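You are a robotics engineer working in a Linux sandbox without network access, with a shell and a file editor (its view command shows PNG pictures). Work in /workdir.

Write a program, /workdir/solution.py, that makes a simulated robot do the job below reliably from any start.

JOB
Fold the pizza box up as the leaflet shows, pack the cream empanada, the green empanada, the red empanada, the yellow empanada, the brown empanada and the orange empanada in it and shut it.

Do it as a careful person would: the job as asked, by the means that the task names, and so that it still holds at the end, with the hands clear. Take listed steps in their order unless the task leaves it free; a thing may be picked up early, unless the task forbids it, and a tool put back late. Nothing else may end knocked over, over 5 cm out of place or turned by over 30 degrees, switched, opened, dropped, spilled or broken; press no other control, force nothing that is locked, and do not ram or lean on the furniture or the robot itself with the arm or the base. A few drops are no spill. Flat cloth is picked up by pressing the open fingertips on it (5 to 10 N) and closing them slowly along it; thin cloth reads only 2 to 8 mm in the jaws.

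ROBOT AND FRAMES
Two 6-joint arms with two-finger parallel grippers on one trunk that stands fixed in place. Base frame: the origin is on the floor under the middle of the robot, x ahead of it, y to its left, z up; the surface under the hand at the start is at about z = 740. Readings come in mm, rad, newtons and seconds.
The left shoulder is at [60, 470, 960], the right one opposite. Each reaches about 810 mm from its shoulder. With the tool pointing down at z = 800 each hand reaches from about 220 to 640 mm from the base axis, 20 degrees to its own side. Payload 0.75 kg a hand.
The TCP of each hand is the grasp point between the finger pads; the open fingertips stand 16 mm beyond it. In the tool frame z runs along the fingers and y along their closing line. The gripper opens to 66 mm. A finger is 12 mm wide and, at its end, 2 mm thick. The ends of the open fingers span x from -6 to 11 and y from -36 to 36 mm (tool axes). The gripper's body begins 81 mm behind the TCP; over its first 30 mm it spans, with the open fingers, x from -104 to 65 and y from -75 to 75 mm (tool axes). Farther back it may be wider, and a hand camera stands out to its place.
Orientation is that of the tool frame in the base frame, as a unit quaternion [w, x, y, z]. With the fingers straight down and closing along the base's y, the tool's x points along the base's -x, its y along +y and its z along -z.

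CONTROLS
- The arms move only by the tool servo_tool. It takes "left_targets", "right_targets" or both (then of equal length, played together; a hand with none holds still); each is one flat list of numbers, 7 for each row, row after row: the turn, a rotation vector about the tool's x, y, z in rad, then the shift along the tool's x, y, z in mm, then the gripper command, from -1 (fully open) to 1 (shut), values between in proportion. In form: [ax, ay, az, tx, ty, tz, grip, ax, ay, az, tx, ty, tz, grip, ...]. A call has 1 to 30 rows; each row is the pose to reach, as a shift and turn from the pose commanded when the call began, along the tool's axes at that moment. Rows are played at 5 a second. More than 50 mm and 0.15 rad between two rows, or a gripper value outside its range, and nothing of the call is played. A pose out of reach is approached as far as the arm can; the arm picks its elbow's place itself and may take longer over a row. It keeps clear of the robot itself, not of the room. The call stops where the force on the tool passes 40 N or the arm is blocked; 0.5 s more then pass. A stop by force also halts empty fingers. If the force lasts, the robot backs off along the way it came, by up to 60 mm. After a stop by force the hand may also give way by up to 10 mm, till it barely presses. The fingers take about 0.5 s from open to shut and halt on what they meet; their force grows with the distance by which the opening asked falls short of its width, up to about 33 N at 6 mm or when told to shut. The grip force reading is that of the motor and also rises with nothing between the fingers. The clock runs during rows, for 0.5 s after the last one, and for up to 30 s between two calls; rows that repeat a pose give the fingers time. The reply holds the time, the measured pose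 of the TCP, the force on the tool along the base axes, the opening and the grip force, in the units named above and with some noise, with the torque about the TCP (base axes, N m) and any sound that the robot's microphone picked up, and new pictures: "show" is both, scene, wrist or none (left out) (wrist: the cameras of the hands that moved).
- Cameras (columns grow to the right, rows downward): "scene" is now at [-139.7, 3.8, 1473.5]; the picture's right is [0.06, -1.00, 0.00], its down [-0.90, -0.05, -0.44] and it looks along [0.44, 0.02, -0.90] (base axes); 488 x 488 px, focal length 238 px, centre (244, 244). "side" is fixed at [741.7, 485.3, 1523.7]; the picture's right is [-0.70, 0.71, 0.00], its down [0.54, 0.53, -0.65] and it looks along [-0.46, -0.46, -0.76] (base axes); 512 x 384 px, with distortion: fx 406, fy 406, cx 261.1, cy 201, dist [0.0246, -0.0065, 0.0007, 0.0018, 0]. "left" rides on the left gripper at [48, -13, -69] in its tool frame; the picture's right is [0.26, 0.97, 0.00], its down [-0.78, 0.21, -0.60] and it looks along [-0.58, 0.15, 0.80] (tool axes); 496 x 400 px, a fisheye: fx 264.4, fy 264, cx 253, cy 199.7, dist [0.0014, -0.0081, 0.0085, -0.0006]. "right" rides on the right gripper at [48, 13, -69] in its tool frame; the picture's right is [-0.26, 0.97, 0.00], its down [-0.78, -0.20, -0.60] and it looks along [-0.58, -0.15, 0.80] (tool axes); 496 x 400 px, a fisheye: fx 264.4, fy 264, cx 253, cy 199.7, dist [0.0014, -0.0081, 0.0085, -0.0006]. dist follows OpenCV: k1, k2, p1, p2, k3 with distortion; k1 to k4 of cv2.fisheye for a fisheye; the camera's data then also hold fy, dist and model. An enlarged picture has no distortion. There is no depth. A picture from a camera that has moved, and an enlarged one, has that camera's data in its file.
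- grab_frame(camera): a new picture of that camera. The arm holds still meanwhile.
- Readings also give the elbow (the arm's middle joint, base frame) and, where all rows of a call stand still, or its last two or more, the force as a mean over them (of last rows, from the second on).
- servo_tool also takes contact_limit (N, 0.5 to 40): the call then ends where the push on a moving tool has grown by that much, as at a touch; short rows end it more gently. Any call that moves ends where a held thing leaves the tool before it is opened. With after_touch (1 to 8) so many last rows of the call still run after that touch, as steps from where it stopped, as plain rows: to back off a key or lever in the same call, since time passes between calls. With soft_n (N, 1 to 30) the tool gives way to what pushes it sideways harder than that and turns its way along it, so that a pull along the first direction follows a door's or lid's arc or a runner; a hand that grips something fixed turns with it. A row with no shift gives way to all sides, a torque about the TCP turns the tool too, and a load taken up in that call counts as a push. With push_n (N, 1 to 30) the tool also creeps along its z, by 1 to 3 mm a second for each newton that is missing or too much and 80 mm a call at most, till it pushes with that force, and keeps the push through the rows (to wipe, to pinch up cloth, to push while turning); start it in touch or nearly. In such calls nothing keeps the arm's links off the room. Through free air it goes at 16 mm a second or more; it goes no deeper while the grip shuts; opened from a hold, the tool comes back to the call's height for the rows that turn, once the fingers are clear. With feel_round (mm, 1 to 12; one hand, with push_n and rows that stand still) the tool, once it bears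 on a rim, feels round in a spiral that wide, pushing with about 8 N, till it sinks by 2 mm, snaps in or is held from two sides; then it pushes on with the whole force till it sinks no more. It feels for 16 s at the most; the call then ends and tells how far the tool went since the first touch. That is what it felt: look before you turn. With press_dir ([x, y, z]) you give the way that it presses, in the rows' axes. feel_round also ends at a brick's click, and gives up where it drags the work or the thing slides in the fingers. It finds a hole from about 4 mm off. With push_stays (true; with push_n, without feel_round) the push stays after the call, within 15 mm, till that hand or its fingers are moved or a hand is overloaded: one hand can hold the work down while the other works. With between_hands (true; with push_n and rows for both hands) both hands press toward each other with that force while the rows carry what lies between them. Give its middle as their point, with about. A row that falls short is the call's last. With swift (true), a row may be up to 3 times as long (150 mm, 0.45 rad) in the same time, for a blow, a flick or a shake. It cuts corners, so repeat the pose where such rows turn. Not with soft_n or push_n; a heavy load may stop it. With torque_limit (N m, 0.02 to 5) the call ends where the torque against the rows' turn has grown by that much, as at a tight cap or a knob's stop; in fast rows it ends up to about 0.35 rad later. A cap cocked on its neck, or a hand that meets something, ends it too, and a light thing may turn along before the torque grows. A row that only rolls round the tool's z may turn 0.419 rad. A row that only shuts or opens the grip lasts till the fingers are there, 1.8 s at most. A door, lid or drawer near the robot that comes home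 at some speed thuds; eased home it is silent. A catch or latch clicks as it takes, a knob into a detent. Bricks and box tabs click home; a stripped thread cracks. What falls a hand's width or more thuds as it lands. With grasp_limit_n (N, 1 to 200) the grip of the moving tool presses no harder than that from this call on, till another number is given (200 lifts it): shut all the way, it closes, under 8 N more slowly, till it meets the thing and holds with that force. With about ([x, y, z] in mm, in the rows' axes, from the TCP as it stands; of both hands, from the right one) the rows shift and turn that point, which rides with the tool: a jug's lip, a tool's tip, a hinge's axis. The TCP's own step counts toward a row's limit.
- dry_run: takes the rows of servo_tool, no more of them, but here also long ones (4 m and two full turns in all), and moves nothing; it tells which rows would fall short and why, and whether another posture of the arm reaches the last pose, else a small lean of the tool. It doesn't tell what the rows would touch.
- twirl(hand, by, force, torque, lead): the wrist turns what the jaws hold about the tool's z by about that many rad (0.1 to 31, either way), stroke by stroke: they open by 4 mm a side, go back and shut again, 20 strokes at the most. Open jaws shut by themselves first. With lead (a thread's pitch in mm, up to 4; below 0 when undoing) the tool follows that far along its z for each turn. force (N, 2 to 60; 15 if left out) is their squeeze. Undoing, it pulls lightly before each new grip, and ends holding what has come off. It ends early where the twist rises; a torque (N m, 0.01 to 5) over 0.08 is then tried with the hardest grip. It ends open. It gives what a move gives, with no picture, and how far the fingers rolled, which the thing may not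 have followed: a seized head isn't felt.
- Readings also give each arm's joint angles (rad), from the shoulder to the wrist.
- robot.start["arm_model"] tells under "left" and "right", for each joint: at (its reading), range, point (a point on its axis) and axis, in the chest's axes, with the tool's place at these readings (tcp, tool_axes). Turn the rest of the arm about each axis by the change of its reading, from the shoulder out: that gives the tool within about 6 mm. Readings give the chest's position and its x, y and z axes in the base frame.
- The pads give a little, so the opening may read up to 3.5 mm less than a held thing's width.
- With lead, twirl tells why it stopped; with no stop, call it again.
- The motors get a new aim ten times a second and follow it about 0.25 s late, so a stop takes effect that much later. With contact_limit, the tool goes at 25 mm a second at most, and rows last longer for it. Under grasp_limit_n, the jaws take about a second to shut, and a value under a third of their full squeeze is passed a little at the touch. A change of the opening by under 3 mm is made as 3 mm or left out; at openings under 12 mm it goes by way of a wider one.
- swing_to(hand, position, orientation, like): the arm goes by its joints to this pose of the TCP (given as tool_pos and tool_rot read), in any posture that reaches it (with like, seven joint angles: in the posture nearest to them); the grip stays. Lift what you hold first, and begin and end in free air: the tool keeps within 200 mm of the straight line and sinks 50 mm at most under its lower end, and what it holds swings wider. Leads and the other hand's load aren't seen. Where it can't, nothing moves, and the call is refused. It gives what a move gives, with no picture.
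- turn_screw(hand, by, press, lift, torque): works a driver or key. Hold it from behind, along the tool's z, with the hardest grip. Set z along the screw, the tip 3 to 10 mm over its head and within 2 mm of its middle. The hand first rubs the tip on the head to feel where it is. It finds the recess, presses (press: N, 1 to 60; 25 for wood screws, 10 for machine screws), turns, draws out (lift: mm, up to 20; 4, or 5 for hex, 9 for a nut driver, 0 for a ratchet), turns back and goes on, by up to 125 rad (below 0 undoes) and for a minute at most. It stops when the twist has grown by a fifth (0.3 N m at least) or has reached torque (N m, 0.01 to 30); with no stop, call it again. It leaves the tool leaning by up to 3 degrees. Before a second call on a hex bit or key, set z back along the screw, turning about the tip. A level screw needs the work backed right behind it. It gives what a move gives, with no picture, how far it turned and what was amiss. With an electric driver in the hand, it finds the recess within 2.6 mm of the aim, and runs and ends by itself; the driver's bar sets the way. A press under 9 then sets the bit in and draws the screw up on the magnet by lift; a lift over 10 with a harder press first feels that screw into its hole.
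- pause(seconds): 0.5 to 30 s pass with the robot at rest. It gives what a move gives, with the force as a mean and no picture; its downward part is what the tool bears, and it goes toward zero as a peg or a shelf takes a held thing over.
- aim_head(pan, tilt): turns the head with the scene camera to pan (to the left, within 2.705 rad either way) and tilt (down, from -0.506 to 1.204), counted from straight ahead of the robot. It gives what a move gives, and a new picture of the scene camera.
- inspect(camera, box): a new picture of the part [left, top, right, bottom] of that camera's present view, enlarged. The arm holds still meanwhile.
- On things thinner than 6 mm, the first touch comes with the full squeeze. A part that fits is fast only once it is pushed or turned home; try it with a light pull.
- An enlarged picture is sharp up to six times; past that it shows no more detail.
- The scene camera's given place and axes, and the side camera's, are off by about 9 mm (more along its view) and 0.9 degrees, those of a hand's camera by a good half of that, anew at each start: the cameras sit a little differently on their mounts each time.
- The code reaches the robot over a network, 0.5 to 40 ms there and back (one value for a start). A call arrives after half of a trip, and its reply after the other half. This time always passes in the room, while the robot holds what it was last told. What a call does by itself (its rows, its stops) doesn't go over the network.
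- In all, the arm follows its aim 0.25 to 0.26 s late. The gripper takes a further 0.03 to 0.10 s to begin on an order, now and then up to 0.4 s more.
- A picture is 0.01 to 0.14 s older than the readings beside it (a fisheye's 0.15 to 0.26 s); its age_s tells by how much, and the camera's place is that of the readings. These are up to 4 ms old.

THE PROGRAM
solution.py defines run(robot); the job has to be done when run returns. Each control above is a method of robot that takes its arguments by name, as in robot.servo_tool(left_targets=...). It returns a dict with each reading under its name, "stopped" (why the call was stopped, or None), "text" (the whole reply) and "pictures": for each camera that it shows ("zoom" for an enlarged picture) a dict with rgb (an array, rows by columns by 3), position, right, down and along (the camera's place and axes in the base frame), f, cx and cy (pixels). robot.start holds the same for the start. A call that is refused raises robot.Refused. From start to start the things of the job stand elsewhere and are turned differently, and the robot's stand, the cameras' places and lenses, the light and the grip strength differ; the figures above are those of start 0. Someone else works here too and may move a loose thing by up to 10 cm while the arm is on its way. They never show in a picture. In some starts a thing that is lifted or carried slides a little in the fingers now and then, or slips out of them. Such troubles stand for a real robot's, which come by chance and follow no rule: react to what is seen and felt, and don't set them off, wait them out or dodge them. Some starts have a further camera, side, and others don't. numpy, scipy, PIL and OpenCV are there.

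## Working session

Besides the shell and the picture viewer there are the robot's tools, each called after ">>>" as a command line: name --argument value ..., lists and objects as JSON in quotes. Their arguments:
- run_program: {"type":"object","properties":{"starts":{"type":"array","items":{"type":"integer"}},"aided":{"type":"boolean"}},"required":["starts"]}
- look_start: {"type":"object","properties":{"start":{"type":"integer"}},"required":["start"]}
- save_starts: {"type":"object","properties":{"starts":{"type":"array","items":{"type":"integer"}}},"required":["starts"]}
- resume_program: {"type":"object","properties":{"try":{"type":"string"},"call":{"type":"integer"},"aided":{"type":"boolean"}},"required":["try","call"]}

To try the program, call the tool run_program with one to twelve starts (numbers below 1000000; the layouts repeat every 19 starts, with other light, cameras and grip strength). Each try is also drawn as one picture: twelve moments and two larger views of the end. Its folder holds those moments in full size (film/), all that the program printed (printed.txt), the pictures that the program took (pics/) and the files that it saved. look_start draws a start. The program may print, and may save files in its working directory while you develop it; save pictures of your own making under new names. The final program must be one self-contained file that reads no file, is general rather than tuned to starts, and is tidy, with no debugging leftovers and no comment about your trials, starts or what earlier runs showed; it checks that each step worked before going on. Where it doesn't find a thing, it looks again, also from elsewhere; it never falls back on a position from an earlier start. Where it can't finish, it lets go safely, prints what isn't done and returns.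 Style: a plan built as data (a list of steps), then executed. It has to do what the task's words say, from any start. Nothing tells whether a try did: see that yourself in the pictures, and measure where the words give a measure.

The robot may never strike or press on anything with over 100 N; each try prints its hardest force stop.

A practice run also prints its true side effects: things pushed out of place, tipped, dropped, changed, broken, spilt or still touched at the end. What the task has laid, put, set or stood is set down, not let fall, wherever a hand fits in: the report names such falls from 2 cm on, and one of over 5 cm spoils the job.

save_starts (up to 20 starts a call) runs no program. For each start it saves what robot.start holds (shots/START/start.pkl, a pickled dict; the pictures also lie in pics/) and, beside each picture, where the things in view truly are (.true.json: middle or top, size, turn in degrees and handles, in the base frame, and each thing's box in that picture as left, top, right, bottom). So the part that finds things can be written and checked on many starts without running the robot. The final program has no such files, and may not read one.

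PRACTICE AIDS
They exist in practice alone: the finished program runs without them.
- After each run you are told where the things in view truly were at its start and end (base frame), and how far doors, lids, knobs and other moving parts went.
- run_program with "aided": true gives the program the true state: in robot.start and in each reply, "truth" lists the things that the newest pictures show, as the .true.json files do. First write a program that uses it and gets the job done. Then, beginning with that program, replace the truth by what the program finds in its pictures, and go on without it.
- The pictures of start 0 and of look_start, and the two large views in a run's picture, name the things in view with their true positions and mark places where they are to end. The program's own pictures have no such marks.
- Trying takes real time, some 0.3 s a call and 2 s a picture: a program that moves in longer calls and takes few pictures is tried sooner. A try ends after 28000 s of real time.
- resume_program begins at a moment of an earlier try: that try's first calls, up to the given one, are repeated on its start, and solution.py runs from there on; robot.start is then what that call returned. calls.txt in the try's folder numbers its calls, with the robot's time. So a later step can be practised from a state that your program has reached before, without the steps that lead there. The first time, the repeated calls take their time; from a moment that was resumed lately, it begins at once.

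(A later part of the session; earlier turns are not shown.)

```bash
cd /workdir && cat src/c_box.py src/f_pack.py
```

```text
# ---------------------------------------------------------------- the box as it is known

FRONT, MIDDLE, BACK = vec(0, 106.6, 0), vec(0, -90, 0), vec(0, -106.6, -CARD / 2)


class Head:
    """The scene camera, kept on the work."""

    def __init__(self, rig):
        self.rig, self.Q, self.shift = rig, np.eye(3), np.zeros(3)
        rig.call('aim_head', pan=-.3, tilt=.9)
        self.whole()

    def whole(self):
        self.picture = self.rig.call('grab_frame', camera='scene')['pictures']['scene']
        return View(self.picture, self.shift, self.Q)

    def zoom(self, place, radius):
        view = View(self.picture, self.shift, self.Q)
        half = radius * self.picture['f'] / ((place - view.p) @ view.R[:, 2])
        at = np.clip(view.pixels(place), half, len(view.rgb) - half)
        reply = self.rig.call('inspect', camera='scene', box=[int(v) for v in (*at - half, *at + half)])
        return View(reply['pictures']['zoom'], self.shift, self.Q)

    def correct(self, sketch, site):
        """Puts the camera's place right, given where the blank that it saw truly lies."""
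        Q = site.axes @ sketch.B.T
        self.Q, self.shift = Q @ self.Q, Q @ (self.shift - sketch.c) + site.origin


class Box:
    """Where the blank lies and how its creases stand. doubts holds the range of each crease that has to be measured anew."""

    def __init__(self, rig):
        self.rig, self.head, self.table = rig, Head(rig), None
        self.site, self.angles, self.doubts = Site(vec(400, -280, TABLE + CARD)), dict.fromkeys(PANELS, 0), {}
        self.empanadas, self.vacant = {}, []

    def site_for(self, arm):
        return Site(self.site.origin + arm.error[:3], self.site.axes, expr(arm.error[3:]))

    def fit(self, view, c, B, pivot, spread, count=1200):
        unknown = [name for name, (low, high) in self.doubts.items() if high - low > 24]
        loose = {name: 2.5 for name, angle in self.angles.items() if angle > 5 and name not in unknown}
        return fit_blank(view, c, B, self.angles, pivot, spread, loose, unknown, count)

    def track(self, at=MIDDLE, radius=340, spread=(14, 14, .5, .2, .2, 3.5)):
        """Follows the box with the scene camera; returns the sketch that fits, if one does."""
        place = self.site.world(at)
        sketch = self.fit(self.head.zoom(place, radius), self.site.origin, self.site.axes, place, spread, 2400)
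        if sketch.match() < .48:
            return None
        self.site = Site(vec(*sketch.c[:2], TABLE + CARD), rz(bearing(sketch.B[:, 0])))
        return sketch

    def search(self):
        """Takes the hands out of the way and looks for the box all over the table."""
        for arm in self.rig.arms:
            arm.park()
        place = self.site.world(MIDDLE)
        sketch = self.table and self.track()
        for radius, turned in ((520, 60), (420, 60), (640, 120)):
            if not sketch:
                view = self.head.zoom(place, radius)
                best = max((self.fit(view, place - rz(yaw) @ MIDDLE, rz(yaw), place, (90, 130, .1, .05, .05, 5), 6000)
                            for yaw in range(-turned, turned + 1, 12)), key=lambda fit: (fit.c[0] > PLATFORM_X, fit.merit()))
                self.site = Site(best.c, best.B)
                sketch = self.track() if self.table else self.track(spread=(8, 8, 12, .7, .7, 2))
        if not sketch:
            raise Stuck('the box is not to be seen')
        self.measure(sketch, keep_doubts=True)
        return sketch

    def look(self, arm, spread=(5, 5, 3, 1.3, 1.3, 1), least=.42):
        """Learns from this hand's camera how far its reading is off; returns the sketch that fits, if one does."""
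        view, tip, error = arm.view(), arm.now().tip(), arm.likely_error()
        tilt, spread = expr(error[3:]), spread if arm.errors else (16, 16, 8, 3, 3, 3.5)
        sketch = self.fit(view, tip + tilt @ (self.site.origin + error[:3] - tip), tilt @ self.site.axes, tip, spread, 200 * spread[0])
        if sketch.match() < least:
            return None
        origin = tip - self.site.axes @ ((tip - sketch.c) @ sketch.B)
        arm.note_error(np.r_[origin - self.site.origin, logr(sketch.B @ self.site.axes.T)])
        return sketch

    def measure(self, *sketches, keep_doubts=False):
        """Gives each doubtful crease the angle that fits these pictures best."""
        found, names = {}, [name for name in PANELS if name in self.doubts]
        for i, name in enumerate(names):
            tried = np.arange(self.doubts[name][0], self.doubts[name][1] + 1, 2)
            merits = [sum(Sketch(k.view, k.c, k.B, {**k.angles, **found, name: angle}, names[i + 1:]).merit() for k in sketches)
                      for angle in tried]
            weights = np.exp(np.array(merits) - max(merits)) * (np.abs(tried - tried[np.argmax(merits)]) < 7)
            found[name] = np.average(tried, weights=weights)
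        self.angles.update(found)
        self.doubts = self.doubts if keep_doubts else {}
        self.rig.overhead = TABLE + max(150, self.outline()[:, 2].max() + 75)

    def glance(self, at, radius):
        """Measures the doubtful creases with the scene camera alone, while the hands stay at their work."""
        sketch = self.track(at, radius)
        if not sketch:
            raise Stuck('the box is not where it was')
        self.measure(sketch, keep_doubts=True)
        return self.angles

    def doubt(self, name, down, up):
        self.doubts[name] = (self.angles[name] - down, self.angles[name] + up)

    def outline(self):
        return folded_pieces(panel_frames(self.angles))[0][::4]

    def sight(self, arm, at, R, posture=None, high=170):
        """Finds the box from above a place on it, with the tool turned as it will work there; returns that hand's site."""
        for back, higher in ((50, 0), (60, 10), (100, 40)):
            place = vec(*at, high + higher) + R[:, 0] * (1, 1, 0) * back
            arm.travel(self.site_for(arm).pose(place, R, OPEN), posture)
            far = self.track(vec(0, np.clip(at[1], -240, 30), 0), 240)
            near = self.look(arm, (8, 8, 4, 1.5, 1.5, 1.5), .42 if far else .54)
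            if near:
                self.measure(*filter(None, (far, near)))
                return self.site_for(arm)
            if not far:
                break
        raise Stuck('the box is not where it was')


def survey(box):
    """Finds the flat blank, sets the scene camera right by it and by the right hand's view of it, and maps the table."""
    arm, sketch = box.rig.right, box.search()
    ray = sketch.c - sketch.view.p
    box.site.origin = sketch.c + ray * (TABLE + CARD - sketch.c[2]) / ray[2]
    box.head.correct(sketch, box.site)
    box.sight(arm, MIDDLE[:2], DOWN)
    shift = arm.errors.pop()[1] * (1, 1, 0, 0, 0, 0)
    box.site.origin, box.head.shift = box.site.origin + shift[:3], box.head.shift + shift[:3]
    arm.note_error(arm.error - shift)
    arm.park()
    box.table = Table(box.head.whole(), box.site.origin)


# ---------------------------------------------------------------- sliding the box to where a step has room and reach

# Places on the blank: to which the right hand must get, where the left one works, into which the work shoves the card,
# and under which there must be table. stretch is what each mm of the left arm's stretching counts, and nearest is how
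# close to its shoulder the right hand can work.
Need = collections.namedtuple('Need', 'right left clear firm stretch nearest', defaults=[(), (), (), .08, 240])


def placed(places, points):
    """Where these points of the blank lie for each of its places (x, y, turn)."""
    (x, y, yaw), (u, v) = places.T[..., None], np.array(points, float).T[:2]
    return np.stack([x + u * cosd(yaw) - v * sind(yaw), y + u * sind(yaw) + v * cosd(yaw)], -1)


def strain(box, places, need, spare=0):
    """How badly each place suits the hands, in mm of room or reach that are lacking."""
    tips = placed(places, need.right)
    reach = norm(tips - box.rig.right.points[0][:2])
    lacks = [16 - box.table.room(tips, True), 226 - tips[..., 0], reach - 565, need.nearest - reach]
    lacks += [-box.table.room(placed(places, need.clear), True)] if need.clear else []
    lacks += [4 - box.table.room(placed(places, need.firm))] if need.firm else []
    total = sum(np.maximum(lack.max(1) + spare, 0) for lack in lacks)
    if need.left:
        tips = placed(places, need.left)
        reach = norm(placed(places, need.left + vec(0, 160)) - box.rig.left.points[0][:2]).max(1)
        total += (np.maximum(spare - box.table.room(tips, True).min(1), 0) + np.maximum(reach - 500, 0) * need.stretch
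                  + np.maximum(reach - 545, 0) / 6 + np.maximum(np.abs(places[:, 2]) - 12 + spare / 2, 0))
    return total


def crowding(box, places, spare=0):
    """How far, in each place, the box would run into other things or hang over the table's edge."""
    lacks = [3 - box.table.room(placed(places, box.outline()), True), 50 - box.table.room(placed(places, [(0, 0), (0, -200)]))]
    return sum(np.maximum(lack.max(1) + spare, 0) for lack in lacks)


def drag(box, to, press=14):
    """Presses on the card and slides it, unturned, till its origin is at this place."""
    arm = box.rig.right
    shoulder = arm.points[0][:2]

    def awkward(at):
        ends = box.site.world(at)[:2] + [(0, 0), to - box.site.origin[:2]]
        return np.abs(norm(ends - shoulder) - 390).max() + 3 * max(290 - ends[:, 0].min(), 0)
    start = min((vec(u, v, 0) for u in (0, -35, 35) for v in (-50, 0, 30)), key=awkward)
    site = box.sight(arm, start[:2], DOWN)
    here, yaw = box.site.origin[:2], bearing(box.site.axes[:, 0])

    def scraping(via):
        places = np.r_[np.linspace(here, via, 6), np.linspace(via, to, 6)]
        return crowding(box, np.c_[places, [yaw] * 12], 5).max() + (norm(via - here) + norm(to - via)) / 20
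    via = min(((here + to) / 2, vec(here[0], to[1]), vec(to[0], here[1])), key=scraping)
    middle, end = (start + box.site.local(vec(*at, TABLE + CARD)) for at in (via, to))
    arm.go(site.pose(start + Z * 20, DOWN, 10), free=True)
    down = Z * site.local(arm.touch(site.pose(start + Z * 8, DOWN, 10)).tip())[2]
    arm.go(*(site.pose(at + down, DOWN, 10, force=(unit(b - a + Z / 99) * .36 - Z) * press) for a, b in ((start, middle), (middle, end)) for at in (a, b)),
           site.pose(end + down, DOWN, 10), site.pose(end + Z * 20, DOWN, 10), step=12)
    arm.go(site.pose(end + Z * 150, DOWN, 10), free=True)
    box.site = box.site.sub(end - start)
    if not box.track():
        box.search()


def swivel(box, wall, yaw):
    """Pinches a standing side wall and turns the box about the middle of its floor."""
    arm, (_, place, way, _) = box.rig.right, PANELS[wall]

    def pose(site, roll, up, w, by=0):
        angle = box.angles[wall]
        return site.sub((0, 0, 0), by).sub((place[0], -30, 0), way).pose(
            (up * cosd(angle), 0, up * sind(angle)), ry(87 - angle) @ rz(roll) @ DOWN, w, jaw=0 if w == CARD else w)
    turns = np.linspace(0, yaw - bearing(box.site.axes[:, 0]), 7)
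    (_, posture), roll = max(((arm.ease([pose(box.site, roll, 20, CARD, by) for by in turns]), roll) for roll in (90, -90)),
                             key=lambda choice: choice[0][0])
    site = box.sight(arm, (place[0] - 20 * cosd(way), -30), rz(way + roll) @ DOWN, posture)
    arm.go(pose(site, roll, 70, 36), pose(site, roll, 22, 30), free=True)
    arm.go(pose(site, roll, 22, CARD), rows=4)
    arm.go(*(pose(site, roll, 22, CARD, by) for by in turns), turn_step=3)
    arm.go(*(pose(site, roll, up, 30, turns[-1]) for up in (22, 70)), rows=3, free=True)
    box.site = box.site.sub((0, 0, 0), turns[-1])
    arm.go(Pose(box.site.world((0, 0, 170)), arm.goal.R, OPEN), free=True)
    if not box.track():
        box.search()


def arrange(box, needs):
    """Brings the box to where the first of these needs is met, and as many as may be of those that follow."""
    walls = [name for name in ('far side', 'near side') if box.angles[name] > 55]
    spots = grid(np.arange(260, 580, 8), np.arange(-540, -30, 8), 0).reshape(-1, 3)
    for _ in range(7):
        here = vec(*box.site.origin[:2], bearing(box.site.axes[:, 0]))
        places = np.concatenate([spots + Z * yaw for yaw in (here[2], *(range(-24, 25, 4) if walls else ()))])
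        way = norm((places - here)[:, :2]) / 120 + (places[:, 2] != here[2]) + np.abs(places[:, 2]) / 20
        later = sum(np.minimum(strain(box, places, need, 4), 30) * .05 * .7 ** i for i, need in enumerate(needs[1:4]))
        lack = sum(weight * (strain(box, places, needs[0], spare) + crowding(box, places, spare)) for spare, weight in ((0, .7), (8, .2)))
        goal = places[(lack + way + later).argmin()]
        both = np.array([here, goal])
        now, then = strain(box, both, needs[0]) + crowding(box, both)
        if now < then + 3 or (norm(goal - here) < 9 and goal[2] == here[2]):
            return
        if abs(goal[2] - here[2]) > 3:
            def trouble(wall):
                need = Need([(PANELS[wall][1][0] * 1.45, -30)])
                return norm((spots - here)[:, :2]) / 4 + sum(strain(box, spots + Z * yaw, need) + crowding(box, spots + Z * yaw)
                                                             for yaw in np.linspace(here[2], goal[2], 3))
            wall = min(walls, key=lambda name: trouble(name).min())
            goal[:2] = spots[trouble(wall).argmin(), :2]
            if norm((goal - here)[:2]) < 16:
                swivel(box, wall, goal[2])
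                continue
        drag(box, goal[:2])
    raise Stuck('the box could not be slid into reach')


# ---------------------------------------------------------------- packing

SLOTS = dict(zip(COLOURS, [vec(u, v, 0) for u, v in ((51, -44), (-51, -44), (0, -44), (51, 40), (0, 40), (-51, 40))]))
HAND_OVER = SLOTS['orange']
SOFT_GRIP, CARRY = 5, 70
# the hand's lean along the empanada, its cant across it and its skew, the plainest first
HOLDS = sorted(itertools.product((0, 10, 20, 30, 42), (0, 7, -7), (0, 14, -14)), key=lambda hold: np.abs(hold) @ (1, 1.5, .9))


def find_all(box):
    whole = box.head.whole()
    middle = np.median([spot(whole, name, vec(470, 100), 250)[1] for name in COLOURS], 0)
    view = box.head.zoom(middle, 220)
    return {name: spot(view, name, middle, 150)[1] for name in COLOURS}


def free_blank(box):
    """If the sheet lies on the blank's end, the left hand holds it between the empanadas while the right one draws the blank out."""
    def covered():
        return -box.table.room(np.array([box.site.world((u, 207, 0)) for u in range(-96, 97, 12)]), True).min()
    arm, depth = box.rig.left, covered()
    if depth > 0:
        empanadas = np.array(list(find_all(box).values()))
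        places = empanadas.mean(0) + grid(*[np.arange(-44, 45, 4)] * 2, 0).reshape(-1, 3)
        place = max(places, key=lambda at: min(norm(empanadas - at).min(), 44) + box.site.local(at)[1] / 10)
        R = rx(-12) @ DOWN
        arm.travel(ROOM.pose(place + Z * 110, R, 0))
        arm.go(ROOM.pose(place + Z * 25, R, 0), free=True)
        arm.bear(arm.touch(ROOM.pose(place + Z * 6, R, 0, force=-5 * Z), 35))
        drag(box, box.site.world((0, -depth - 35, 0))[:2], 30)
        arm.go(ROOM.pose(place + Z * 110, R, 0), free=True)
        box.search()
        box.table = Table(box.head.whole(), box.site.origin)
        if covered() > 0:
            raise Stuck('the sheet still lies on the blank')


def find(box, colour):
    """Where an empanada lies and the way of its straight edge, as the scene camera shows it."""
    for arm in box.rig.arms:
        arm.park()
    box.empanadas = box.empanadas or find_all(box)
    near = box.empanadas[colour]
    for within, least in ((24, .28), (130, .33), (300, .33)):
        score, place, way = spot(box.head.zoom(near, max(within + 60, 200)), colour, near, within)
        log('find', colour, within, '%.2f' % score, place, way, nearest(place))  # DEV
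        if score > least:
            box.empanadas[colour] = place
            return place, way
    raise Stuck(f'the {colour} empanada is not to be seen')


def plan_carry(box, place, way, slot, turned=90):
    """The hand, its posture and its turns at the empanada and at the slot that make the easiest carry; None if there is none."""
    for least, (lean, cant, skew) in itertools.product((.14, .06), HOLDS):
        choices = []
        for arm, flip, flop in itertools.product(box.rig.arms, (0, 180), (0, 180)):
            at_slot = rz(turned + flop) @ rx(cant) @ ry(-min(lean, 30)) @ DOWN
            start = ROOM.pose(place, rz(way + flip + skew) @ rx(cant) @ ry(-lean) @ DOWN, OPEN)
            end = box.site.pose(slot, at_slot, OPEN)
            if start.clears_platform() and end.clears_platform():
                ease, posture = arm.ease([start, *(start.blend(end, t).moved(Z * CARRY) for t in (0, .33, .67, 1)), end])
                choices.append((min(ease, .4 - norm(logr(start.R.T @ end.R)) / 50), arm, posture, start.R, at_slot, slot))
        if choices and max(map(first, choices)) > least:
            return max(choices, key=first)[1:]
    return None


def plan_relay(box, place, way):
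    """A carry to the free place on the sheet that is nearest to the right arm, and turned for that arm's longest reach."""
    shoulder = box.site.local(box.rig.right.points[0])
    slot = min((box.site.local(at) * (1, 1, 0) + Z for at in [place, *box.vacant]), key=lambda at: norm(at - shoulder))
    return plan_carry(box, place, way, slot, bearing(slot - shoulder))


def carry(box, colour, way, arm, posture, at_pick, in_box, slot):
    place, site = box.empanadas[colour], Site(arm.error[:3], tilt=expr(arm.error[3:]))
    arm.travel(site.pose(place + Z * 110, at_pick, OPEN), posture)
    site.tilt = expr(arm.likely_error()[3:])
    arm.go(site.pose(place + Z * 50, at_pick, OPEN), free=True)
    view, tip = arm.view(), arm.now().tip()
    view.R, view.p = site.tilt.T @ view.R, site.local(tip + (view.p - tip) @ site.tilt)
    score, place, seen = spot(view, colour, place, 26)
    log('near', colour, arm.name, '%.2f' % score, place, seen, nearest(place), 'lean %.0f' % np.degrees(np.arccos(-at_pick[2, 2])), slot)  # DEV
    if score < .28 or abs(sind(seen - way)) > .4:
        raise Stuck(f'the {colour} empanada is not where it was')
    R = rz(wrap(2 * (seen - way)) / 4) @ at_pick
    arm.go(site.pose(place + Z * 22, R, 62), site.pose(place + Z * 4, R, 62), step=12, free=True)
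    rest = arm.touch(site.pose(place, R, 62), 15).moved(Z * 3)
    grasp = Pose(rest.p, rest.R, 36, jaw=0)
    arm.go(rest, rows=2)
    arm.go(grasp, grasp, rows=5, jaw_step=OPEN, grasp_limit_n=SOFT_GRIP)
    log('   grasp', site.local(arm.now().tip()), 'w%.1f g%.1f' % (arm.now().w, arm.grip()))  # DEV
    site = box.site_for(arm)
    if (arm.now().w < 20 or arm.go(grasp.moved(Z * CARRY), step=14, slips=0)
            or arm.go(site.pose(slot + Z * CARRY, in_box, 36, jaw=0), step=24, free=True, slips=0) or arm.now().w < 20):
        raise Stuck(f'the {colour} empanada has slipped')
    if not box.look(arm, (8, 8, 3, 1, 1, 1), .4) and box.track(spread=(50, 50, .5, .2, .2, 6)):
        arm.go(box.site_for(arm).pose(slot + Z * CARRY, in_box, 36, jaw=0), step=24, free=True)
        box.look(arm, (8, 8, 3, 1, 1, 1), .4)
    site = box.site_for(arm)
    arm.go(*(site.pose(slot + Z * z, in_box, 36, jaw=0) for z in (CARRY - 15, 25)), step=14, free=True)
    arm.go(site.pose(slot + Z * 5, in_box, 36, jaw=0), step=7)
    log('   set', site.local(arm.now().tip()), 'w%.1f g%.1f' % (arm.now().w, arm.grip()), arm.force())  # DEV
    w = arm.now().w + 11
    box.empanadas[colour] = box.site.world(slot + Z * 7)
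    arm.go(*(site.pose(slot + Z * z, in_box, w) for z in (5, 30, 110)), rows=3, free=True)


def pack(box, colour):
    """Carries an empanada to its slot, by way of the last slot where no one hand reaches both it and its own."""
    for _ in range(4):
        place, way = find(box, colour)
        box.search()
        if norm((box.site.local(place) - SLOTS[colour])[:2]) < 16:
            return
        plan = plan_carry(box, place, way, SLOTS[colour]) or plan_carry(box, place, way, HAND_OVER) or plan_relay(box, place, way)
        if not plan:
            raise Stuck(f'the {colour} empanada is out of reach')
        carry(box, colour, way, *plan)
        box.vacant += [place] * bool(box.site.local(place)[1] > FRONT[1])
    raise Stuck(f'the {colour} empanada does not stay in its place')
```

```bash
cd /workdir && cat src/b_see.py
```

```text
# ---------------------------------------------------------------- the blank: origin on its floor, y toward the front wall

# name: parent, a point of the crease, the way out from the crease, outline
PANELS = {
    'floor': (None, None, None, [(-101.4, -106.6), (101.4, -106.6), (101.4, 106.6), (-101.4, 106.6)]),
    'front': ('floor', (0, 106.6), 90, [(102, 106.6), (102, 154.7), (-102, 154.7), (-102, 106.6)]),
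    'top': ('front', (0, 154.7), 90, [(99, 154.7), (99, 161.4), (-99, 161.4), (-99, 154.7)]),
    'inner': ('top', (0, 161.4), 90, [(99, 161.4), (96.5, 207.3), (-96.5, 207.3), (-99, 161.4)]),
    'back': ('floor', (0, -106.6), -90, [(102, -106.6), (102, -155), (-102, -155), (-102, -106.6)]),
    'lid': ('back', (0, -155), -90, [(97, -155), (97, -358), (-97, -358), (-97, -155)]),
    'flap': ('lid', (0, -358), -90, [(92.5, -358), (81, -398), (-81, -398), (-92.5, -358)]),
}
for _side, _e in (('far', 1), ('near', -1)):
    for _name, _parent, _point, _way, _outline in (
            ('side', 'floor', (101.4, 0), 90 - 90 * _e, [(101.4, 103.1), (149, 103.1), (149, -103.1), (101.4, -103.1)]),
            ('front ear', _side + ' side', (0, 103.1), 90, [(105, 103.1), (105, 163), (138, 163), (148, 142), (148, 103.1)]),
            ('back ear', _side + ' side', (0, -103.1), -90, [(105, -103.1), (105, -158), (138, -158), (148, -139), (148, -103.1)]),
            ('wing', 'lid', (97, 0), 90 - 90 * _e, [(97, -161), (114, -171), (137, -204), (137, -337), (97, -351)])):
        PANELS[f'{_side} {_name}'] = (_parent, (_point[0] * _e, _point[1]), _way, [(x * _e, y) for x, y in _outline])


def panel_frames(angles):
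    """The turn and shift that take each panel from the flat blank to its folded place."""
    frames = {'floor': (np.eye(3), np.zeros(3))}
    for name, (parent, point, way, _) in PANELS.items():
        if parent:
            (R, t), Q, p = frames[parent], turn(rz(way) @ -Y, angles.get(name, 0)), vec(*point, -CARD / 2)
            frames[name] = (R @ Q, R @ (p - Q @ p) + t)
    return frames


def lineage(name):
    return [name] + lineage(PANELS[name][0]) if name else []


def blank_pieces():
    """The creases, cut edges and slots in short pieces: the panel of each, the one across it, its middle and its run."""
    lines = [('floor', 'floor', (37.5 * e, 100), (74.5 * e, 100)) for e in (1, -1)]
    for name, (parent, _, _, outline) in PANELS.items():
        if parent:
            lines.append((parent, name, outline[-1], outline[0]))
            for a, b in zip(outline, outline[1:]):
                middle = (vec(*a) + b) / 2
                if not any(p == name and abs((middle - q) @ rz(way)[:2, 0]) < .1 for p, q, way, _ in PANELS.values()):
                    lines.append((name, name, a, b))
    pieces = []
    for owner, other, a, b in lines:
        a, b = vec(*a, -CARD / 2), vec(*b, -CARD / 2)
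        n = int(round(norm(b - a) / 12))
        pieces += [(owner, other, a + (b - a) * (i + .5) / n, (b - a) / n) for i in range(n)]
    return (np.array(column) for column in zip(*pieces))


OWNERS, OTHERS, MIDDLES, RUNS = blank_pieces()


def folded_pieces(frames):
    R, t = (np.array([frames[name][k] for name in OWNERS]) for k in (0, 1))
    return np.einsum('nij,nj->ni', R, MIDDLES) + t, np.einsum('nij,nj->ni', R, RUNS)


def hidden(points, eye, frames):
    """Which of the pieces lie behind another panel."""
    result = np.zeros(len(points), bool)
    for name, (R, t) in frames.items():
        a, e = ((p - t) @ R + Z * CARD / 2 for p in (points, eye))
        k = a[:, 2] / (a[:, 2] - e[2] + 1e-9)
        outline = np.array(PANELS[name][3])
        run, to = np.roll(outline, -1, 0) - outline, (a + (e - a) * k[:, None])[:, None, :2] - outline
        side = run[:, 0] * to[..., 1] - run[:, 1] * to[..., 0]
        result |= (k * norm(e - a) > 2) & (k < 1) & ((side > 0).all(1) | (side < 0).all(1)) & (OWNERS != name) & (OTHERS != name)
    return result


# ---------------------------------------------------------------- pictures

WAYS = 16


def blurred(image, width):
    return cv2.GaussianBlur(image, (0, 0), width)


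def disc(size):
    return cv2.getStructuringElement(cv2.MORPH_ELLIPSE, (size, size))


class View:
    """A picture whose camera's given place is put right by a turn and a shift."""

    def __init__(self, picture, shift=np.zeros(3), Q=np.eye(3)):
        self.camera, self.rgb = picture, np.ascontiguousarray(picture['rgb'])
        self.R = Q @ Rotation.from_matrix(np.array([picture[k] for k in ('right', 'down', 'along')]).T).as_matrix()
        self.p = Q @ picture['position'] + shift
        self.log = np.log(self.rgb.astype(np.float32) + 16)

    def pixels(self, points):
        camera = self.camera
        x, y, z = np.moveaxis((points - self.p) @ self.R, -1, 0)
        if camera.get('model') == 'fisheye':
            r = np.hypot(x, y) + 1e-9
            t = np.arctan2(r, z)
            k = t * np.polyval([*camera['dist'][::-1], 1], np.minimum(t * t, 2)) / r
        else:
            k = 1 / np.maximum(z, 1)
        return np.stack([camera['cx'] + camera['f'] * x * k, camera['cy'] + camera.get('fy', camera['f']) * y * k], -1) - .5

    def sample(self, image, points):
        """What the image shows at these points of the room."""
        return cv2.remap(image, self.pixels(points).astype(np.float32), None, cv2.INTER_LINEAR)

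    def lit(self):
        """Where the picture is not covered by the black robot."""
        light = blurred(self.rgb.max(2), 1)
        return cv2.morphologyEx((light > .42 * np.percentile(light, 70)).astype(np.float32), cv2.MORPH_CLOSE, disc(9))

    def tones(self):
        """How much lighter, redder and yellower than the table each pixel is."""
        tones = self.log @ np.array([(1 / 3, 1 / 3, 1 / 3), (1, -1, 0), (.5, .5, -1)], np.float32).T
        return tones - np.median(tones[(tones[..., 2] > np.percentile(tones[..., 2], 90) / 2) & (self.lit > 0)], 0)

    def lines(self):
        """How much each pixel looks like an edge or a crease: by tolerance (1, 2, 4, 8 and 16 pixels) and direction."""
        grey, tint = self.log.mean(2), self.log[..., 0] - self.log[..., 2]
        steps = [np.gradient(blurred(image, width) - blurred(image, 3.5)) for image, width in ((grey * 3.5, .9), (tint * 4, 1.3))]
        dips = [[np.gradient(g) for g in np.gradient(blurred(grey, width) * width ** 2 * gain)] for width, gain in ((1.1, 7), (2.6, 3))]
        responses, (v, u) = [], np.mgrid[-12:13, -12:13]
        for way in np.arange(WAYS) * 180 / WAYS:
            s, c = cosd(way), -sind(way)
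            kernel = np.exp(-(u * s - v * c) ** 2 / 60 - (u * c + v * s) ** 2 / .5)
            across = [s * dv + c * du for dv, du in steps] + [s * s * h[0][0] + 2 * s * c * h[0][1] + c * c * h[1][1] for h in dips]
            a, b, fine, wide = (cv2.filter2D(image.astype(np.float32), -1, kernel / kernel.sum()) for image in across)
            responses.append(np.maximum(np.abs(a) + np.abs(b), np.maximum(fine, wide)) ** 2)
        maps = [np.array(responses) / (blurred(cv2.dilate(np.max(responses, 0), disc(9)), 2) + .045 ** 2)]
        for size in (3, 3, 5, 9, 17):
            maps.append([blurred(cv2.dilate(np.minimum(image, 1), disc(size)), size / 5) for image in maps[-1]])
        return np.maximum(np.array(maps[1:]), .3 * (1 - self.lit))


def mount_error(view, pose):
    """How far the hand camera sits from its given place (tool axes), from the outline of the fingertips."""
    corners = np.array([(14.8, 9.5, -4), (10.5, .3, 15.6), (.3, 0, 16), (-3.5, 0, -4)]) + Y * pose.w / 2
    edges = np.array([np.linspace(a, b, 8)[1:-1] for a, b in zip(corners, corners[1:])])
    edges = pose.p + np.concatenate([edges, edges * (1, -1, 1)]) @ pose.R.T
    at = view.pixels(edges)
    out = (at[:, -1] - at[:, 0])[:, ::-1] * (1, -1)
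    within = np.repeat(view.pixels(pose.p + np.array([(6, e * (pose.w / 2 + 1), 6) for e in (1, -1)]) @ pose.R.T), 3, 0)
    out *= (np.sign(((at.mean(1) - within) * out).sum(1)) / norm(out))[:, None]
    best = np.zeros(3)
    for span, count, blur in ((20, 33, 2), (2.5, 21, .8)):
        grey = cv2.GaussianBlur(view.rgb.mean(2).astype(np.float32), (0, 0), blur)
        shifts = best + np.stack(np.meshgrid(*[np.linspace(-span, span, count)] * 3), -1).reshape(-1, 3)
        at = view.pixels(edges - (shifts @ pose.R.T)[:, None, None])
        inside, outside = (map_coordinates(grey, np.moveaxis(at + e * blur * out[:, None], -1, 0)[::-1], order=1) for e in (-1, 1))
        scores = np.sqrt(np.maximum(outside - inside, 0) / np.percentile(grey, 65)).mean(2)
        best, worst_edge = shifts[scores.mean(1).argmax()], scores[scores.mean(1).argmax()].min()
    return best, worst_edge


class Sketch:
    """The lines of the blank that one camera would see, were the blank at c with the axes B."""

    def __init__(self, view, c, B, angles, without=()):
        frames, eye = panel_frames(angles), (view.p - c) @ B
        middle, run = folded_pieces(frames)
        at, ahead = (view.pixels(c + p @ B.T) for p in (middle, middle + run))
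        wanted = np.isin(OWNERS, [name for name in PANELS if not set(lineage(name)) & set(without)])
        self.seen = wanted & ~hidden(middle, eye, frames) & ((at > 4) & (at < vec(*view.lit.shape[::-1]) - 5)).all(1)
        self.view, self.c, self.B, self.angles, self.middle = view, c, B, angles, middle[self.seen]
        self.points, at, along = c + self.middle @ B.T, at[self.seen], (ahead - at)[self.seen]
        self.way = np.round(bearing(along.T) / 180 * WAYS).astype(int) % WAYS
        self.normal = along[:, ::-1] * (-1, 1) / norm(along)[:, None]
        self.scale = np.maximum(view.camera['f'] / norm(self.middle - eye), .7)
        to = at[:, None] - at
        alike = (np.abs(self.normal @ self.normal.T) > .95) * np.exp(-((to * self.normal).sum(2) / self.scale / 4) ** 2)
        crowd = (alike * np.maximum(1 - np.abs((to * along).sum(2)) / norm(along) ** 2, 0)).sum(0)
        self.weight = np.minimum(norm(along) / self.scale / 12, 1) / crowd

    def read(self, at, tolerance):
        level = np.clip(np.round(np.log2(tolerance * self.scale)).astype(int), 0, 4)
        u, v = np.moveaxis(np.clip(np.round(at).astype(int), 0, np.array(self.view.lit.shape[::-1]) - 1), -1, 0)
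        return self.view.lines[level, self.way, v, u]

    def merit(self):
        return self.weight @ (self.read(self.view.pixels(self.points), 1.2) - .33)

    def match(self):
        weight = self.weight * self.view.sample(self.view.lit, self.points[None])[0]
        return weight @ self.read(self.view.pixels(self.points), 1.2) / (weight.sum() + 3)

    def align(self, pivot, loose, sigma, spent, tries, tolerances):
        """Draws the most promising of the tried changes to the picture's lines; returns the one that ends best."""
        bends = np.array([(folded_pieces(panel_frames({**self.angles, name: self.angles.get(name, 0) + 1}))[0][self.seen]
                           - self.middle) @ self.B.T for name in loose]).reshape(len(loose), *self.points.shape)

        def pixels(changes):
            Q = Rotation.from_rotvec(changes[:, 3:6], degrees=True).as_matrix()
            return self.view.pixels((self.points - pivot + np.tensordot(changes[:, 6:], bends, 1)) @ Q.transpose(0, 2, 1)
                                    + pivot + changes[:, None, :3])

        def merit(changes, tolerance):
            return self.read(pixels(changes), tolerance) @ self.weight - .4 * (((changes + spent) / sigma) ** 2).sum(1)
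        J = ((pixels(np.eye(len(sigma))) - self.view.pixels(self.points)) * self.normal).sum(2) / self.scale
        tries = tries[np.argsort(-np.concatenate([merit(part, tolerances[0]) for part in np.array_split(tries, 8)]))[:40]]
        for tolerance in np.repeat(tolerances, 3):
            at = pixels(tries)
            low, middle, high = (self.read(at + self.normal * (e * tolerance * self.scale)[:, None], tolerance) ** 2 for e in (-1.3, 0, 1.3))
            weight = self.weight * (low + middle + high) / (low + middle + high + .3) / (tolerance ** 2 + 2)
            H = (J * weight[:, None]) @ J.T + np.diag(sigma ** -2.)
            pull = (weight * 1.6 * tolerance * (high - low) / (low + middle + high + .01)) @ J.T - (tries + spent) / sigma ** 2
            tries = tries + np.linalg.solve(H, pull[..., None])[..., 0]
        return tries[merit(tries, tolerances[-1]).argmax()]


def fit_blank(view, c, B, angles, pivot, spread, loose, without=(), count=1200):
    """Moves and folds the model till it matches the picture.

    spread is the doubt in the pose (three shifts, three turns about the pivot), loose that in single creases."""
    sigma = vec(*spread, *loose.values())
    spent, tries = 0 * sigma, np.random.default_rng(0).normal(size=(count, len(sigma))) * sigma
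    for tolerances in ((10, 5, 2.5, 1.2)[spread[0] < 8:], (2.5, 1.2)):
        change = Sketch(view, c, B, angles, without).align(pivot, loose, sigma, spent, tries, tolerances)
        spent, tries, Q = spent + change, tries[:16] / np.maximum(sigma, 4), expr(np.radians(change[3:6]))
        c, B = pivot + Q @ (c - pivot) + change[:3], Q @ B
        angles = {**angles, **{name: angles.get(name, 0) + more for name, more in zip(loose, change[6:])}}
    return Sketch(view, c, B, angles, without)


def grid(xs, ys, z):
    return np.stack(np.meshgrid(xs, ys, [z], indexing='ij'), -1)[:, :, 0].astype(float)


COLOURS = {'cream': (.21, -.09, -.09), 'green': (-.2, -.25, .21), 'red': (-.33, .57, .05),
           'yellow': (.02, -.06, .43), 'brown': (-.36, .19, .19), 'orange': (-.2, .25, .56)}


def spot(view, colour, near, within):
    """The best half moon of this colour about a place: how well it fits, its middle and the way of its straight edge."""
    span = np.arange(-within - 48, within + 49, 2)
    places = grid(near[0] + span, near[1] + span, TABLE + 10)
    alike = np.exp(-(((view.sample(view.tones, places) - COLOURS[colour]) * (.35, 1, 1)) ** 2).sum(2) / .035).astype(np.float32)
    best = (-1, near, 0)
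    for way in range(0, 360, 5):
        u, v, _ = np.moveaxis(grid(*[np.arange(-48, 49, 2)] * 2, 0) @ rz(way), -1, 0)
        depth = np.minimum(v + 20.5, 38.5 - np.hypot(u, v + 17))
        inside, ring = np.clip(depth, 0, 2), np.clip(4 - np.abs(depth + 4), 0, 2)
        scores = cv2.matchTemplate(alike, (inside / inside.sum() - ring / ring.sum()).astype(np.float32), cv2.TM_CCORR)
        if scores.max() > best[0]:
            best = (scores.max(), places[24:, 24:][np.unravel_index(scores.argmax(), scores.shape)], way)
    return best


class Table:
    """A map of the bare table top."""

    CORNER, CELL, NEAR_STRIP, RIGHT_STRIP = vec(0, -1200), 5, 290, -620

    def __init__(self, view, known):
        places = grid(np.arange(0, 1000, self.CELL), np.arange(-1200, 700, self.CELL), TABLE)
        tones, on_card = view.sample(blurred(view.tones, .7) + 9, places), norm(places - known) < 90
        light, red, yellow = np.moveaxis(tones - np.median(tones[on_card], 0), -1, 0)
        wood = (light > -.3) & (np.abs(red - .3 * yellow + .04) < .1) & (np.abs(yellow) < .2)
        parts = cv2.connectedComponents(cv2.morphologyEx(cv2.medianBlur(wood.astype(np.uint8), 5), cv2.MORPH_OPEN, disc(21)))[1]
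        bare = (cv2.dilate((parts == np.bincount(parts[on_card]).argmax()).astype(np.uint8), disc(5)) > 0) & (wood | (parts > 0))
        self.maps = [self.CELL * (distance_transform_edt(part) - distance_transform_edt(~part))
                     for part in (bare, bare | (places[..., 0] < self.NEAR_STRIP) | (places[..., 1] < self.RIGHT_STRIP))]

    def room(self, points, overhang=False):
        """How far these points are from other things and from the table's edges, but for the near and the right one if they may overhang."""
        return map_coordinates(self.maps[overhang], np.moveaxis((points[..., :2] - self.CORNER) / self.CELL, -1, 0), order=1, mode='nearest')
```

```bash
cd /workdir && cat src/a_arm.py
```

```text
import collections
import contextlib
import functools
import itertools
import re

import cv2
import numpy as np
from scipy.ndimage import distance_transform_edt, map_coordinates
from scipy.spatial.transform import Rotation

# ---------------------------------------------------------------- geometry (mm, degrees)

X, Y, Z = np.eye(3)
DOWN = np.diag([-1., 1., -1.])
TIP = np.array([5.4, 0, 16])
OPEN = 66
TABLE = 740
CARD = 3


class Stuck(Exception):
    """A step that could not be done."""


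def vec(*v): return np.array(v, float)
def norm(v, axis=-1): return np.linalg.norm(v, axis=axis)
def unit(v): return np.asarray(v, float) / norm(v)
def sind(d): return np.sin(np.radians(d))
def cosd(d): return np.cos(np.radians(d))
def bearing(v): return np.degrees(np.arctan2(v[1], v[0]))
def wrap(d): return (d + 180) % 360 - 180
def expr(v): return Rotation.from_rotvec(np.asarray(v, float)).as_matrix()
def logr(R): return Rotation.from_matrix(R).as_rotvec()
def turn(axis, d): return expr(unit(axis) * np.radians(d))
def rx(d): return turn(X, d)
def ry(d): return turn(Y, d)
def rz(d): return turn(Z, d)
def floats(v): return [float(x) for x in v]
def first(items): return items[0]
def last(items): return items[-1]


class Pose:
    """Place and turn of the TCP, the opening, the opening to ask for, and the wrench the hand is to exert."""

    def __init__(self, p, R, w, load=np.zeros(6), jaw=None):
        self.p, self.R, self.w, self.load = np.array(p, float), R, w, load
        self.jaw = w if jaw is None else jaw

    def tip(self, finger=0):
        return self.p + self.R @ (TIP + Y * finger * self.w / 2)

    def clears_platform(self):
        x, _, z = (self.p + BODY @ self.R.T).T
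        return ((x > PLATFORM_X) | (z > PLATFORM_Z)).all()

    def moved(self, shift):
        return Pose(self.p + shift, self.R, self.w, self.load, self.jaw)

    def blend(self, other, t):
        def mix(a, b): return a + (b - a) * t
        return Pose(mix(self.p, other.p), self.R @ expr(logr(self.R.T @ other.R) * t), mix(self.w, other.w),
                    mix(self.load, other.load), mix(self.jaw, other.jaw))


class Site:
    """A level frame in which a hand's poses are given; tilt makes up for the error in that hand's reading."""

    def __init__(self, origin=np.zeros(3), axes=np.eye(3), tilt=np.eye(3)):
        self.origin, self.axes, self.tilt = origin, axes, tilt

    def sub(self, at, way=0):
        return Site(self.world(at), self.axes @ rz(way), self.tilt)

    def world(self, at):
        return self.origin + self.axes @ np.asarray(at, float)

    def local(self, point):
        return (point - self.origin) @ self.axes

    def pose(self, at, R, w, finger=0, force=(0, 0, 0), moment=(0, 0, 0), jaw=None):
        """The pose that has one fingertip (or, for finger 0, the middle between the tips) at a place."""
        R = self.tilt @ self.axes @ R
        lever, force = R @ (TIP + Y * finger * w / 2), self.axes @ force
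        load = np.r_[force, np.cross(lever / 1000, force) + self.axes @ moment]
        return Pose(self.world(at) - lever, R, w, load, jaw)


ROOM = Site()

# ---------------------------------------------------------------- arms

JOINTS = [0, 1, 3, 4, 5, 6]
SPRING = vec(68, 330, 190, 70, 80, 25)              # N m per rad
STICK = vec(3.7, 11.3, 9.5, 5, 3, 8) / 1000         # rad that a joint lags by its friction
SAG = vec(0, 36, 20, 50, 45, 0) / 1000              # rad per metre of lever under the hand's weight

BODY = np.array([(x, y, z) for z in (-81, -111) for x, y in ((-104, 0), (65, 0), (0, 75), (0, -75))])
PLATFORM_X, PLATFORM_Z = 185, 865
PARK = {'left': vec(330, 400, 1030), 'right': vec(300, -620, 1050)}


class Arm:
    """One arm. Its orders lead the wanted poses by what the soft joints will give."""

    def __init__(self, rig, name):
        self.rig, self.name = rig, name
        model, chest = rig.arm_model[name], np.array(rig.last['chest position'])
        self.axes = [unit(model['axis'][j]) for j in JOINTS]
        self.points = [chest + model['point'][j] for j in JOINTS]
        self.rest, self.limits = np.array(model['at'])[JOINTS], np.array(model['range'])[JOINTS]
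        self.tcp, self.frame = chest + model['tcp'], Rotation.from_matrix(np.array(model['tool_axes']).T).as_matrix()
        self.length, self.hand = norm(np.diff(np.array(self.points)[[1, 2, 4]], axis=0)).sum(), norm(self.tcp - self.points[4])
        self.lag, self.lead, self.stick = np.zeros(6), np.zeros(6), 1
        self.mount, self.mount_merit = np.zeros(3), -1
        self.error, self.errors = np.zeros(6), []
        self.goal = self.now()
        self.sync()

    def read(self, key): return self.rig.last[f'{self.name}_{key}']
    def joints(self): return np.array(self.read('joint angles'))[JOINTS]
    def force(self): return np.array(self.read('wrist_force'))
    def grip(self): return self.read('finger_force')

    def now(self):
        w, x, y, z = self.read('tool_rot')
        return Pose(self.read('tool_pos'), Rotation.from_quat([x, y, z, w]).as_matrix(), self.read('width'))

    def view(self):
        self.rig.call('pause', seconds=.6)
        picture = self.rig.call('grab_frame', camera=self.name)['pictures'][self.name]
        if self.mount_merit < .42 and self.now().w > OPEN - 3:
            self.mount, self.mount_merit = max((self.mount, self.mount_merit), mount_error(View(picture), self.now()), key=last)
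        return View(picture, self.now().R @ self.mount)

    def note_error(self, error):
        self.error = error
        self.errors.append((self.goal, error))

    def likely_error(self):
        """The shift and turn by which this hand's reading was off in poses like the present one."""
        weights = [.02 + np.exp(-2 * norm(logr(pose.R.T @ self.goal.R)) ** 2 - (norm(pose.p - self.goal.p) / 200) ** 2)
                   for pose, _ in self.errors]
        return np.average([error for _, error in self.errors], 0, weights) if weights else self.error

    def sync(self):
        now = self.now()
        self.order = Pose(now.p + self.lead[:3] * 1000, expr(self.lead[3:]) @ now.R, now.w, jaw=self.goal.jaw)

    def resync(self):
        """After a stop the orders count from another pose; the motors' effort tells how far that leads the hand."""
        J = self.forward(self.joints())[2]
        self.lead = J @ (SAG * J[2] - J.T @ np.r_[self.force(), self.read('moment')] / SPRING)
        self.sync()

    def forward(self, q):
        R, t, joints = np.eye(3), np.zeros(3), []
        for axis, point, angle in zip(self.axes, self.points, q - self.rest):
            a, p = R @ axis, R @ point + t
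            Q = expr(a * angle)
            R, t = Q @ R, Q @ (t - p) + p
            joints.append((a, p))
        tcp, (axes, points) = R @ self.tcp + t, np.moveaxis(joints, 1, 0)
        return tcp, R @ self.frame, np.c_[np.cross(axes, tcp - points) / 1000, axes].T

    def solve(self, pose, q):
        for _ in range(25):
            p, R, J = self.forward(q)
            error = np.r_[(pose.p - p) / 1000, logr(pose.R @ R.T)]
            if np.abs(error).max() < 5e-5:
                break
            step = J.T @ np.linalg.solve(J @ J.T + 1e-6 * np.eye(6), error)
            q = q + step * min(1, .4 / np.abs(step).max())
        return q, J, np.abs(error).max() < 1e-3

    def ease(self, poses):
        """How far (rad) the joints stay from their ends along these poses, and the posture for the first."""
        if max(norm(pose.p - self.hand * pose.R[:, 2] - self.points[1]) for pose in poses) > self.length - 6:
            return -9, None
        q = vec(-np.radians(bearing(poses[0].p - self.points[0])), .3, 1.4, 0, 1.4, 0)
        q[5] = np.radians(bearing(self.forward(q)[1].T @ poses[0].R[:, 0]))
        path = []
        for pose in poses:
            q, _, reached = self.solve(pose, q)
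            if not reached:
                return -9, None
            path.append(q)
        choices = []
        for wrist in (np.array(path), path * vec(1, 1, 1, 1, -1, 1) + vec(0, 0, 0, np.pi, 0, np.pi)):
            wrist -= 2 * np.pi * np.round((wrist.max(0) + wrist.min(0)) / 4 / np.pi)
            choices.append((min((wrist - self.limits[:, 0]).min(), (self.limits[:, 1] - wrist).min(), np.abs(wrist[:, 4]).min()), wrist[0]))
        return max(choices, key=lambda choice: choice[0] - abs(choice[1][3]) / 50)

    def above(self, pose):
        """The pose raised over all that stands on the table, and drawn toward the shoulder if it is out of reach there."""
        inward = unit((self.points[0] - pose.p) * (1, 1, 0))
        raised = [Pose(pose.p + Z * max(self.rig.overhead - pose.p[2], 0) + inward * by, pose.R, OPEN) for by in (0, 25, 50, 90, -40)]
        return next((at for at in raised if self.ease([at])[0] > .12), raised[0])

    def travel(self, pose, posture=None):
        """Goes to a pose in free air, over all that stands on the table and with the wrist wound as in this posture."""
        posture, here = self.ease([pose])[1] if posture is None else posture, self.goal
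        if posture is None:
            raise Stuck(f'the {self.name} hand does not reach that far')
        if np.abs(posture - self.joints())[[3, 5]].max() > 1.2 or norm(pose.p - here.p) > 130:
            start, end = self.above(here), self.above(pose)
            if start.p[2] > here.p[2] + 10:
                self.go(start, step=45, free=True)
            x, y, z, w = Rotation.from_matrix(end.R).as_quat()
            self.rig.call('swing_to', hand=self.name, position=floats(end.p), orientation=floats((w, x, y, z)),
                          like=floats(np.insert(posture, 2, 0)))
            self.order = self.goal = Pose(end.p, end.R, self.goal.w, jaw=self.goal.jaw)
            self.lag, self.stick = np.zeros(6), 1
        self.go(pose, step=40, free=True, grasp_limit_n=200)

    def park(self):
        if norm(self.goal.p - PARK[self.name]) > 30:
            self.travel(Pose(PARK[self.name], DOWN, OPEN))

    def withdraw(self):
        """Lets go and backs out along the fingers from wherever the hand is."""
        now, self.stick = self.now(), 1
        if now.p[2] < self.rig.overhead - 10:
            w = min(now.w + 14, OPEN)
            self.go(Pose(now.p, now.R, w), Pose(now.p - 80 * now.R[:, 2], now.R, w), step=12, rows=3, free=True)

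    def follow(self, poses):
        """The Jacobian, the joints' lag and their longest step at each of these poses."""
        (q, J, _), lag = self.solve(self.goal, self.joints()), self.lag
        states = [(J, lag, 0)]
        for pose in poses:
            after, J, _ = self.solve(pose, q)
            lag, stride, q = np.clip(lag + (after - q) / .002, -1, 1), np.abs(after - q).max(), after
            states.append((J, lag, stride))
        return states

    def rub(self, *poses):
        """The force that the joints' friction adds to the reading: now, or after these poses."""
        J, lag, _ = self.follow(poses)[-1]
        return -np.linalg.solve(J.T, SPRING * STICK * self.stick * lag)[:3]

    def go(self, *way, step=30., turn_step=5., rows=1, jaw_step=25., free=False, slips=3, **options):
        """Moves through the poses and returns why it stopped, if it did.

        free says that the hand ends in free air, slips how often it goes on after the card has left the fingers."""
        poses = []
        for a, b in zip((self.goal, *way), way):
            n = int(np.ceil(max(rows, norm(b.p - a.p) / step, np.degrees(norm(logr(a.R.T @ b.R))) / turn_step,
                                abs(b.jaw - a.jaw) / jaw_step, norm(b.load - a.load) / 10)))
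            poses += [a.blend(b, (i + 1) / n) for i in range(n)]
        orders, before = [], self.order
        for pose, (J, self.lag, stride) in zip(poses, self.follow(poses)[1:]):
            self.lead = J @ (STICK * self.stick * self.lag + SAG * J[2] + J.T @ pose.load / SPRING)
            order = Pose(pose.p + self.lead[:3] * 1000, expr(self.lead[3:]) @ pose.R, pose.w, jaw=pose.jaw)
            n = 1 + int(max(norm(order.p - before.p) / 48, norm(logr(before.R.T @ order.R)) / .145,
                            min(stride / .12, 4) * pose.load.any()))
            orders += [(before.blend(order, (i + 1) / n), pose) for i in range(n)]
            before = order
        while orders:
            part, base = orders[:30], self.order
            flat = [v for o, _ in part for v in (*logr(base.R.T @ o.R), *(o.p - base.p) @ base.R, np.clip(1 - o.jaw / 33, -1, 1))]
            reply = self.rig.call('servo_tool', **{self.name + '_targets': floats(flat)}, **options)
            row = re.search(r'stopped in row (\d+)', reply['text'])
            played = int(row[1]) if row else len(part)
            (self.order, self.goal), orders = part[played - 1], orders[played:]
            if 'commanded pose is now the measured' in reply['text'] or 'out of reach' in reply['text']:
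                now = self.now()
                self.goal = Pose(now.p, now.R, now.w, jaw=self.goal.jaw)
                for arm in self.rig.arms:
                    arm.resync()
            if slips and 'held thing' in reply['text']:
                for arm in self.rig.arms:
                    if arm.goal.load.any():
                        arm.go(arm.goal, slips=0)
                return self.go(*(pose for _, pose in orders or part[-1:]), jaw_step=jaw_step, free=free, slips=slips - 1, **options)
            if reply['stopped'] or 'out of reach' in reply['text']:
                return reply['stopped'] or 'out of reach'
        if free:
            self.sync()
        return None

    def settle(self, site, finger, pose=None):
        """Shifts the site so that the place where this fingertip has come to rest is the place that the pose meant."""
        pose = pose or self.goal
        shift = self.now().tip(finger) - pose.tip(finger)
        site.origin, self.goal = site.origin + shift, pose.moved(shift)

    def touch(self, pose, depth=30):
        """Lowers the hand from this pose till it no longer follows; returns the pose at the height where it rests."""
        light = Pose(pose.p, pose.R, pose.w, jaw=pose.jaw)
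        self.go(light)
        for down in range(5, depth + 6, 5):
            before = self.now().p[2]
            if self.go(light.moved(-Z * down), rows=2) or (before - self.now().p[2] < 2 and self.force()[2] > 5):
                return pose.moved(Z * (self.now().p[2] - pose.p[2]))
        raise Stuck('the fingers met nothing')

    def bear(self, pose, most=33, rounds=5):
        """Goes to a loaded pose and corrects the load till the reading shows its downward force."""
        wanted, scale = -pose.load[2], .85
        for _ in range(rounds):
            if self.go(Pose(pose.p, pose.R, pose.w, pose.load * scale, pose.jaw), rows=2, slips=0):
                return False
            missing = min(wanted - self.force()[2], most - norm(self.force()))
            if missing < 2.5:
                return True
            scale += min(.7 * missing, 10) / wanted
        return False


class Rig:
    def __init__(self, robot):
        self.robot, self.last, self.arm_model = robot, robot.start, robot.start['arm_model']
        self.arms = self.left, self.right = Arm(self, 'left'), Arm(self, 'right')
        self.clicks, self.overhead = 0, TABLE + 150

    def call(self, tool, **arguments):
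        reply = getattr(self.robot, tool)(**arguments)
        if 'right_tool_pos' in reply:
            self.last = reply
        self.clicks += sum(line.count('click') for line in reply['text'].splitlines() if line.startswith('heard'))
        return reply
```

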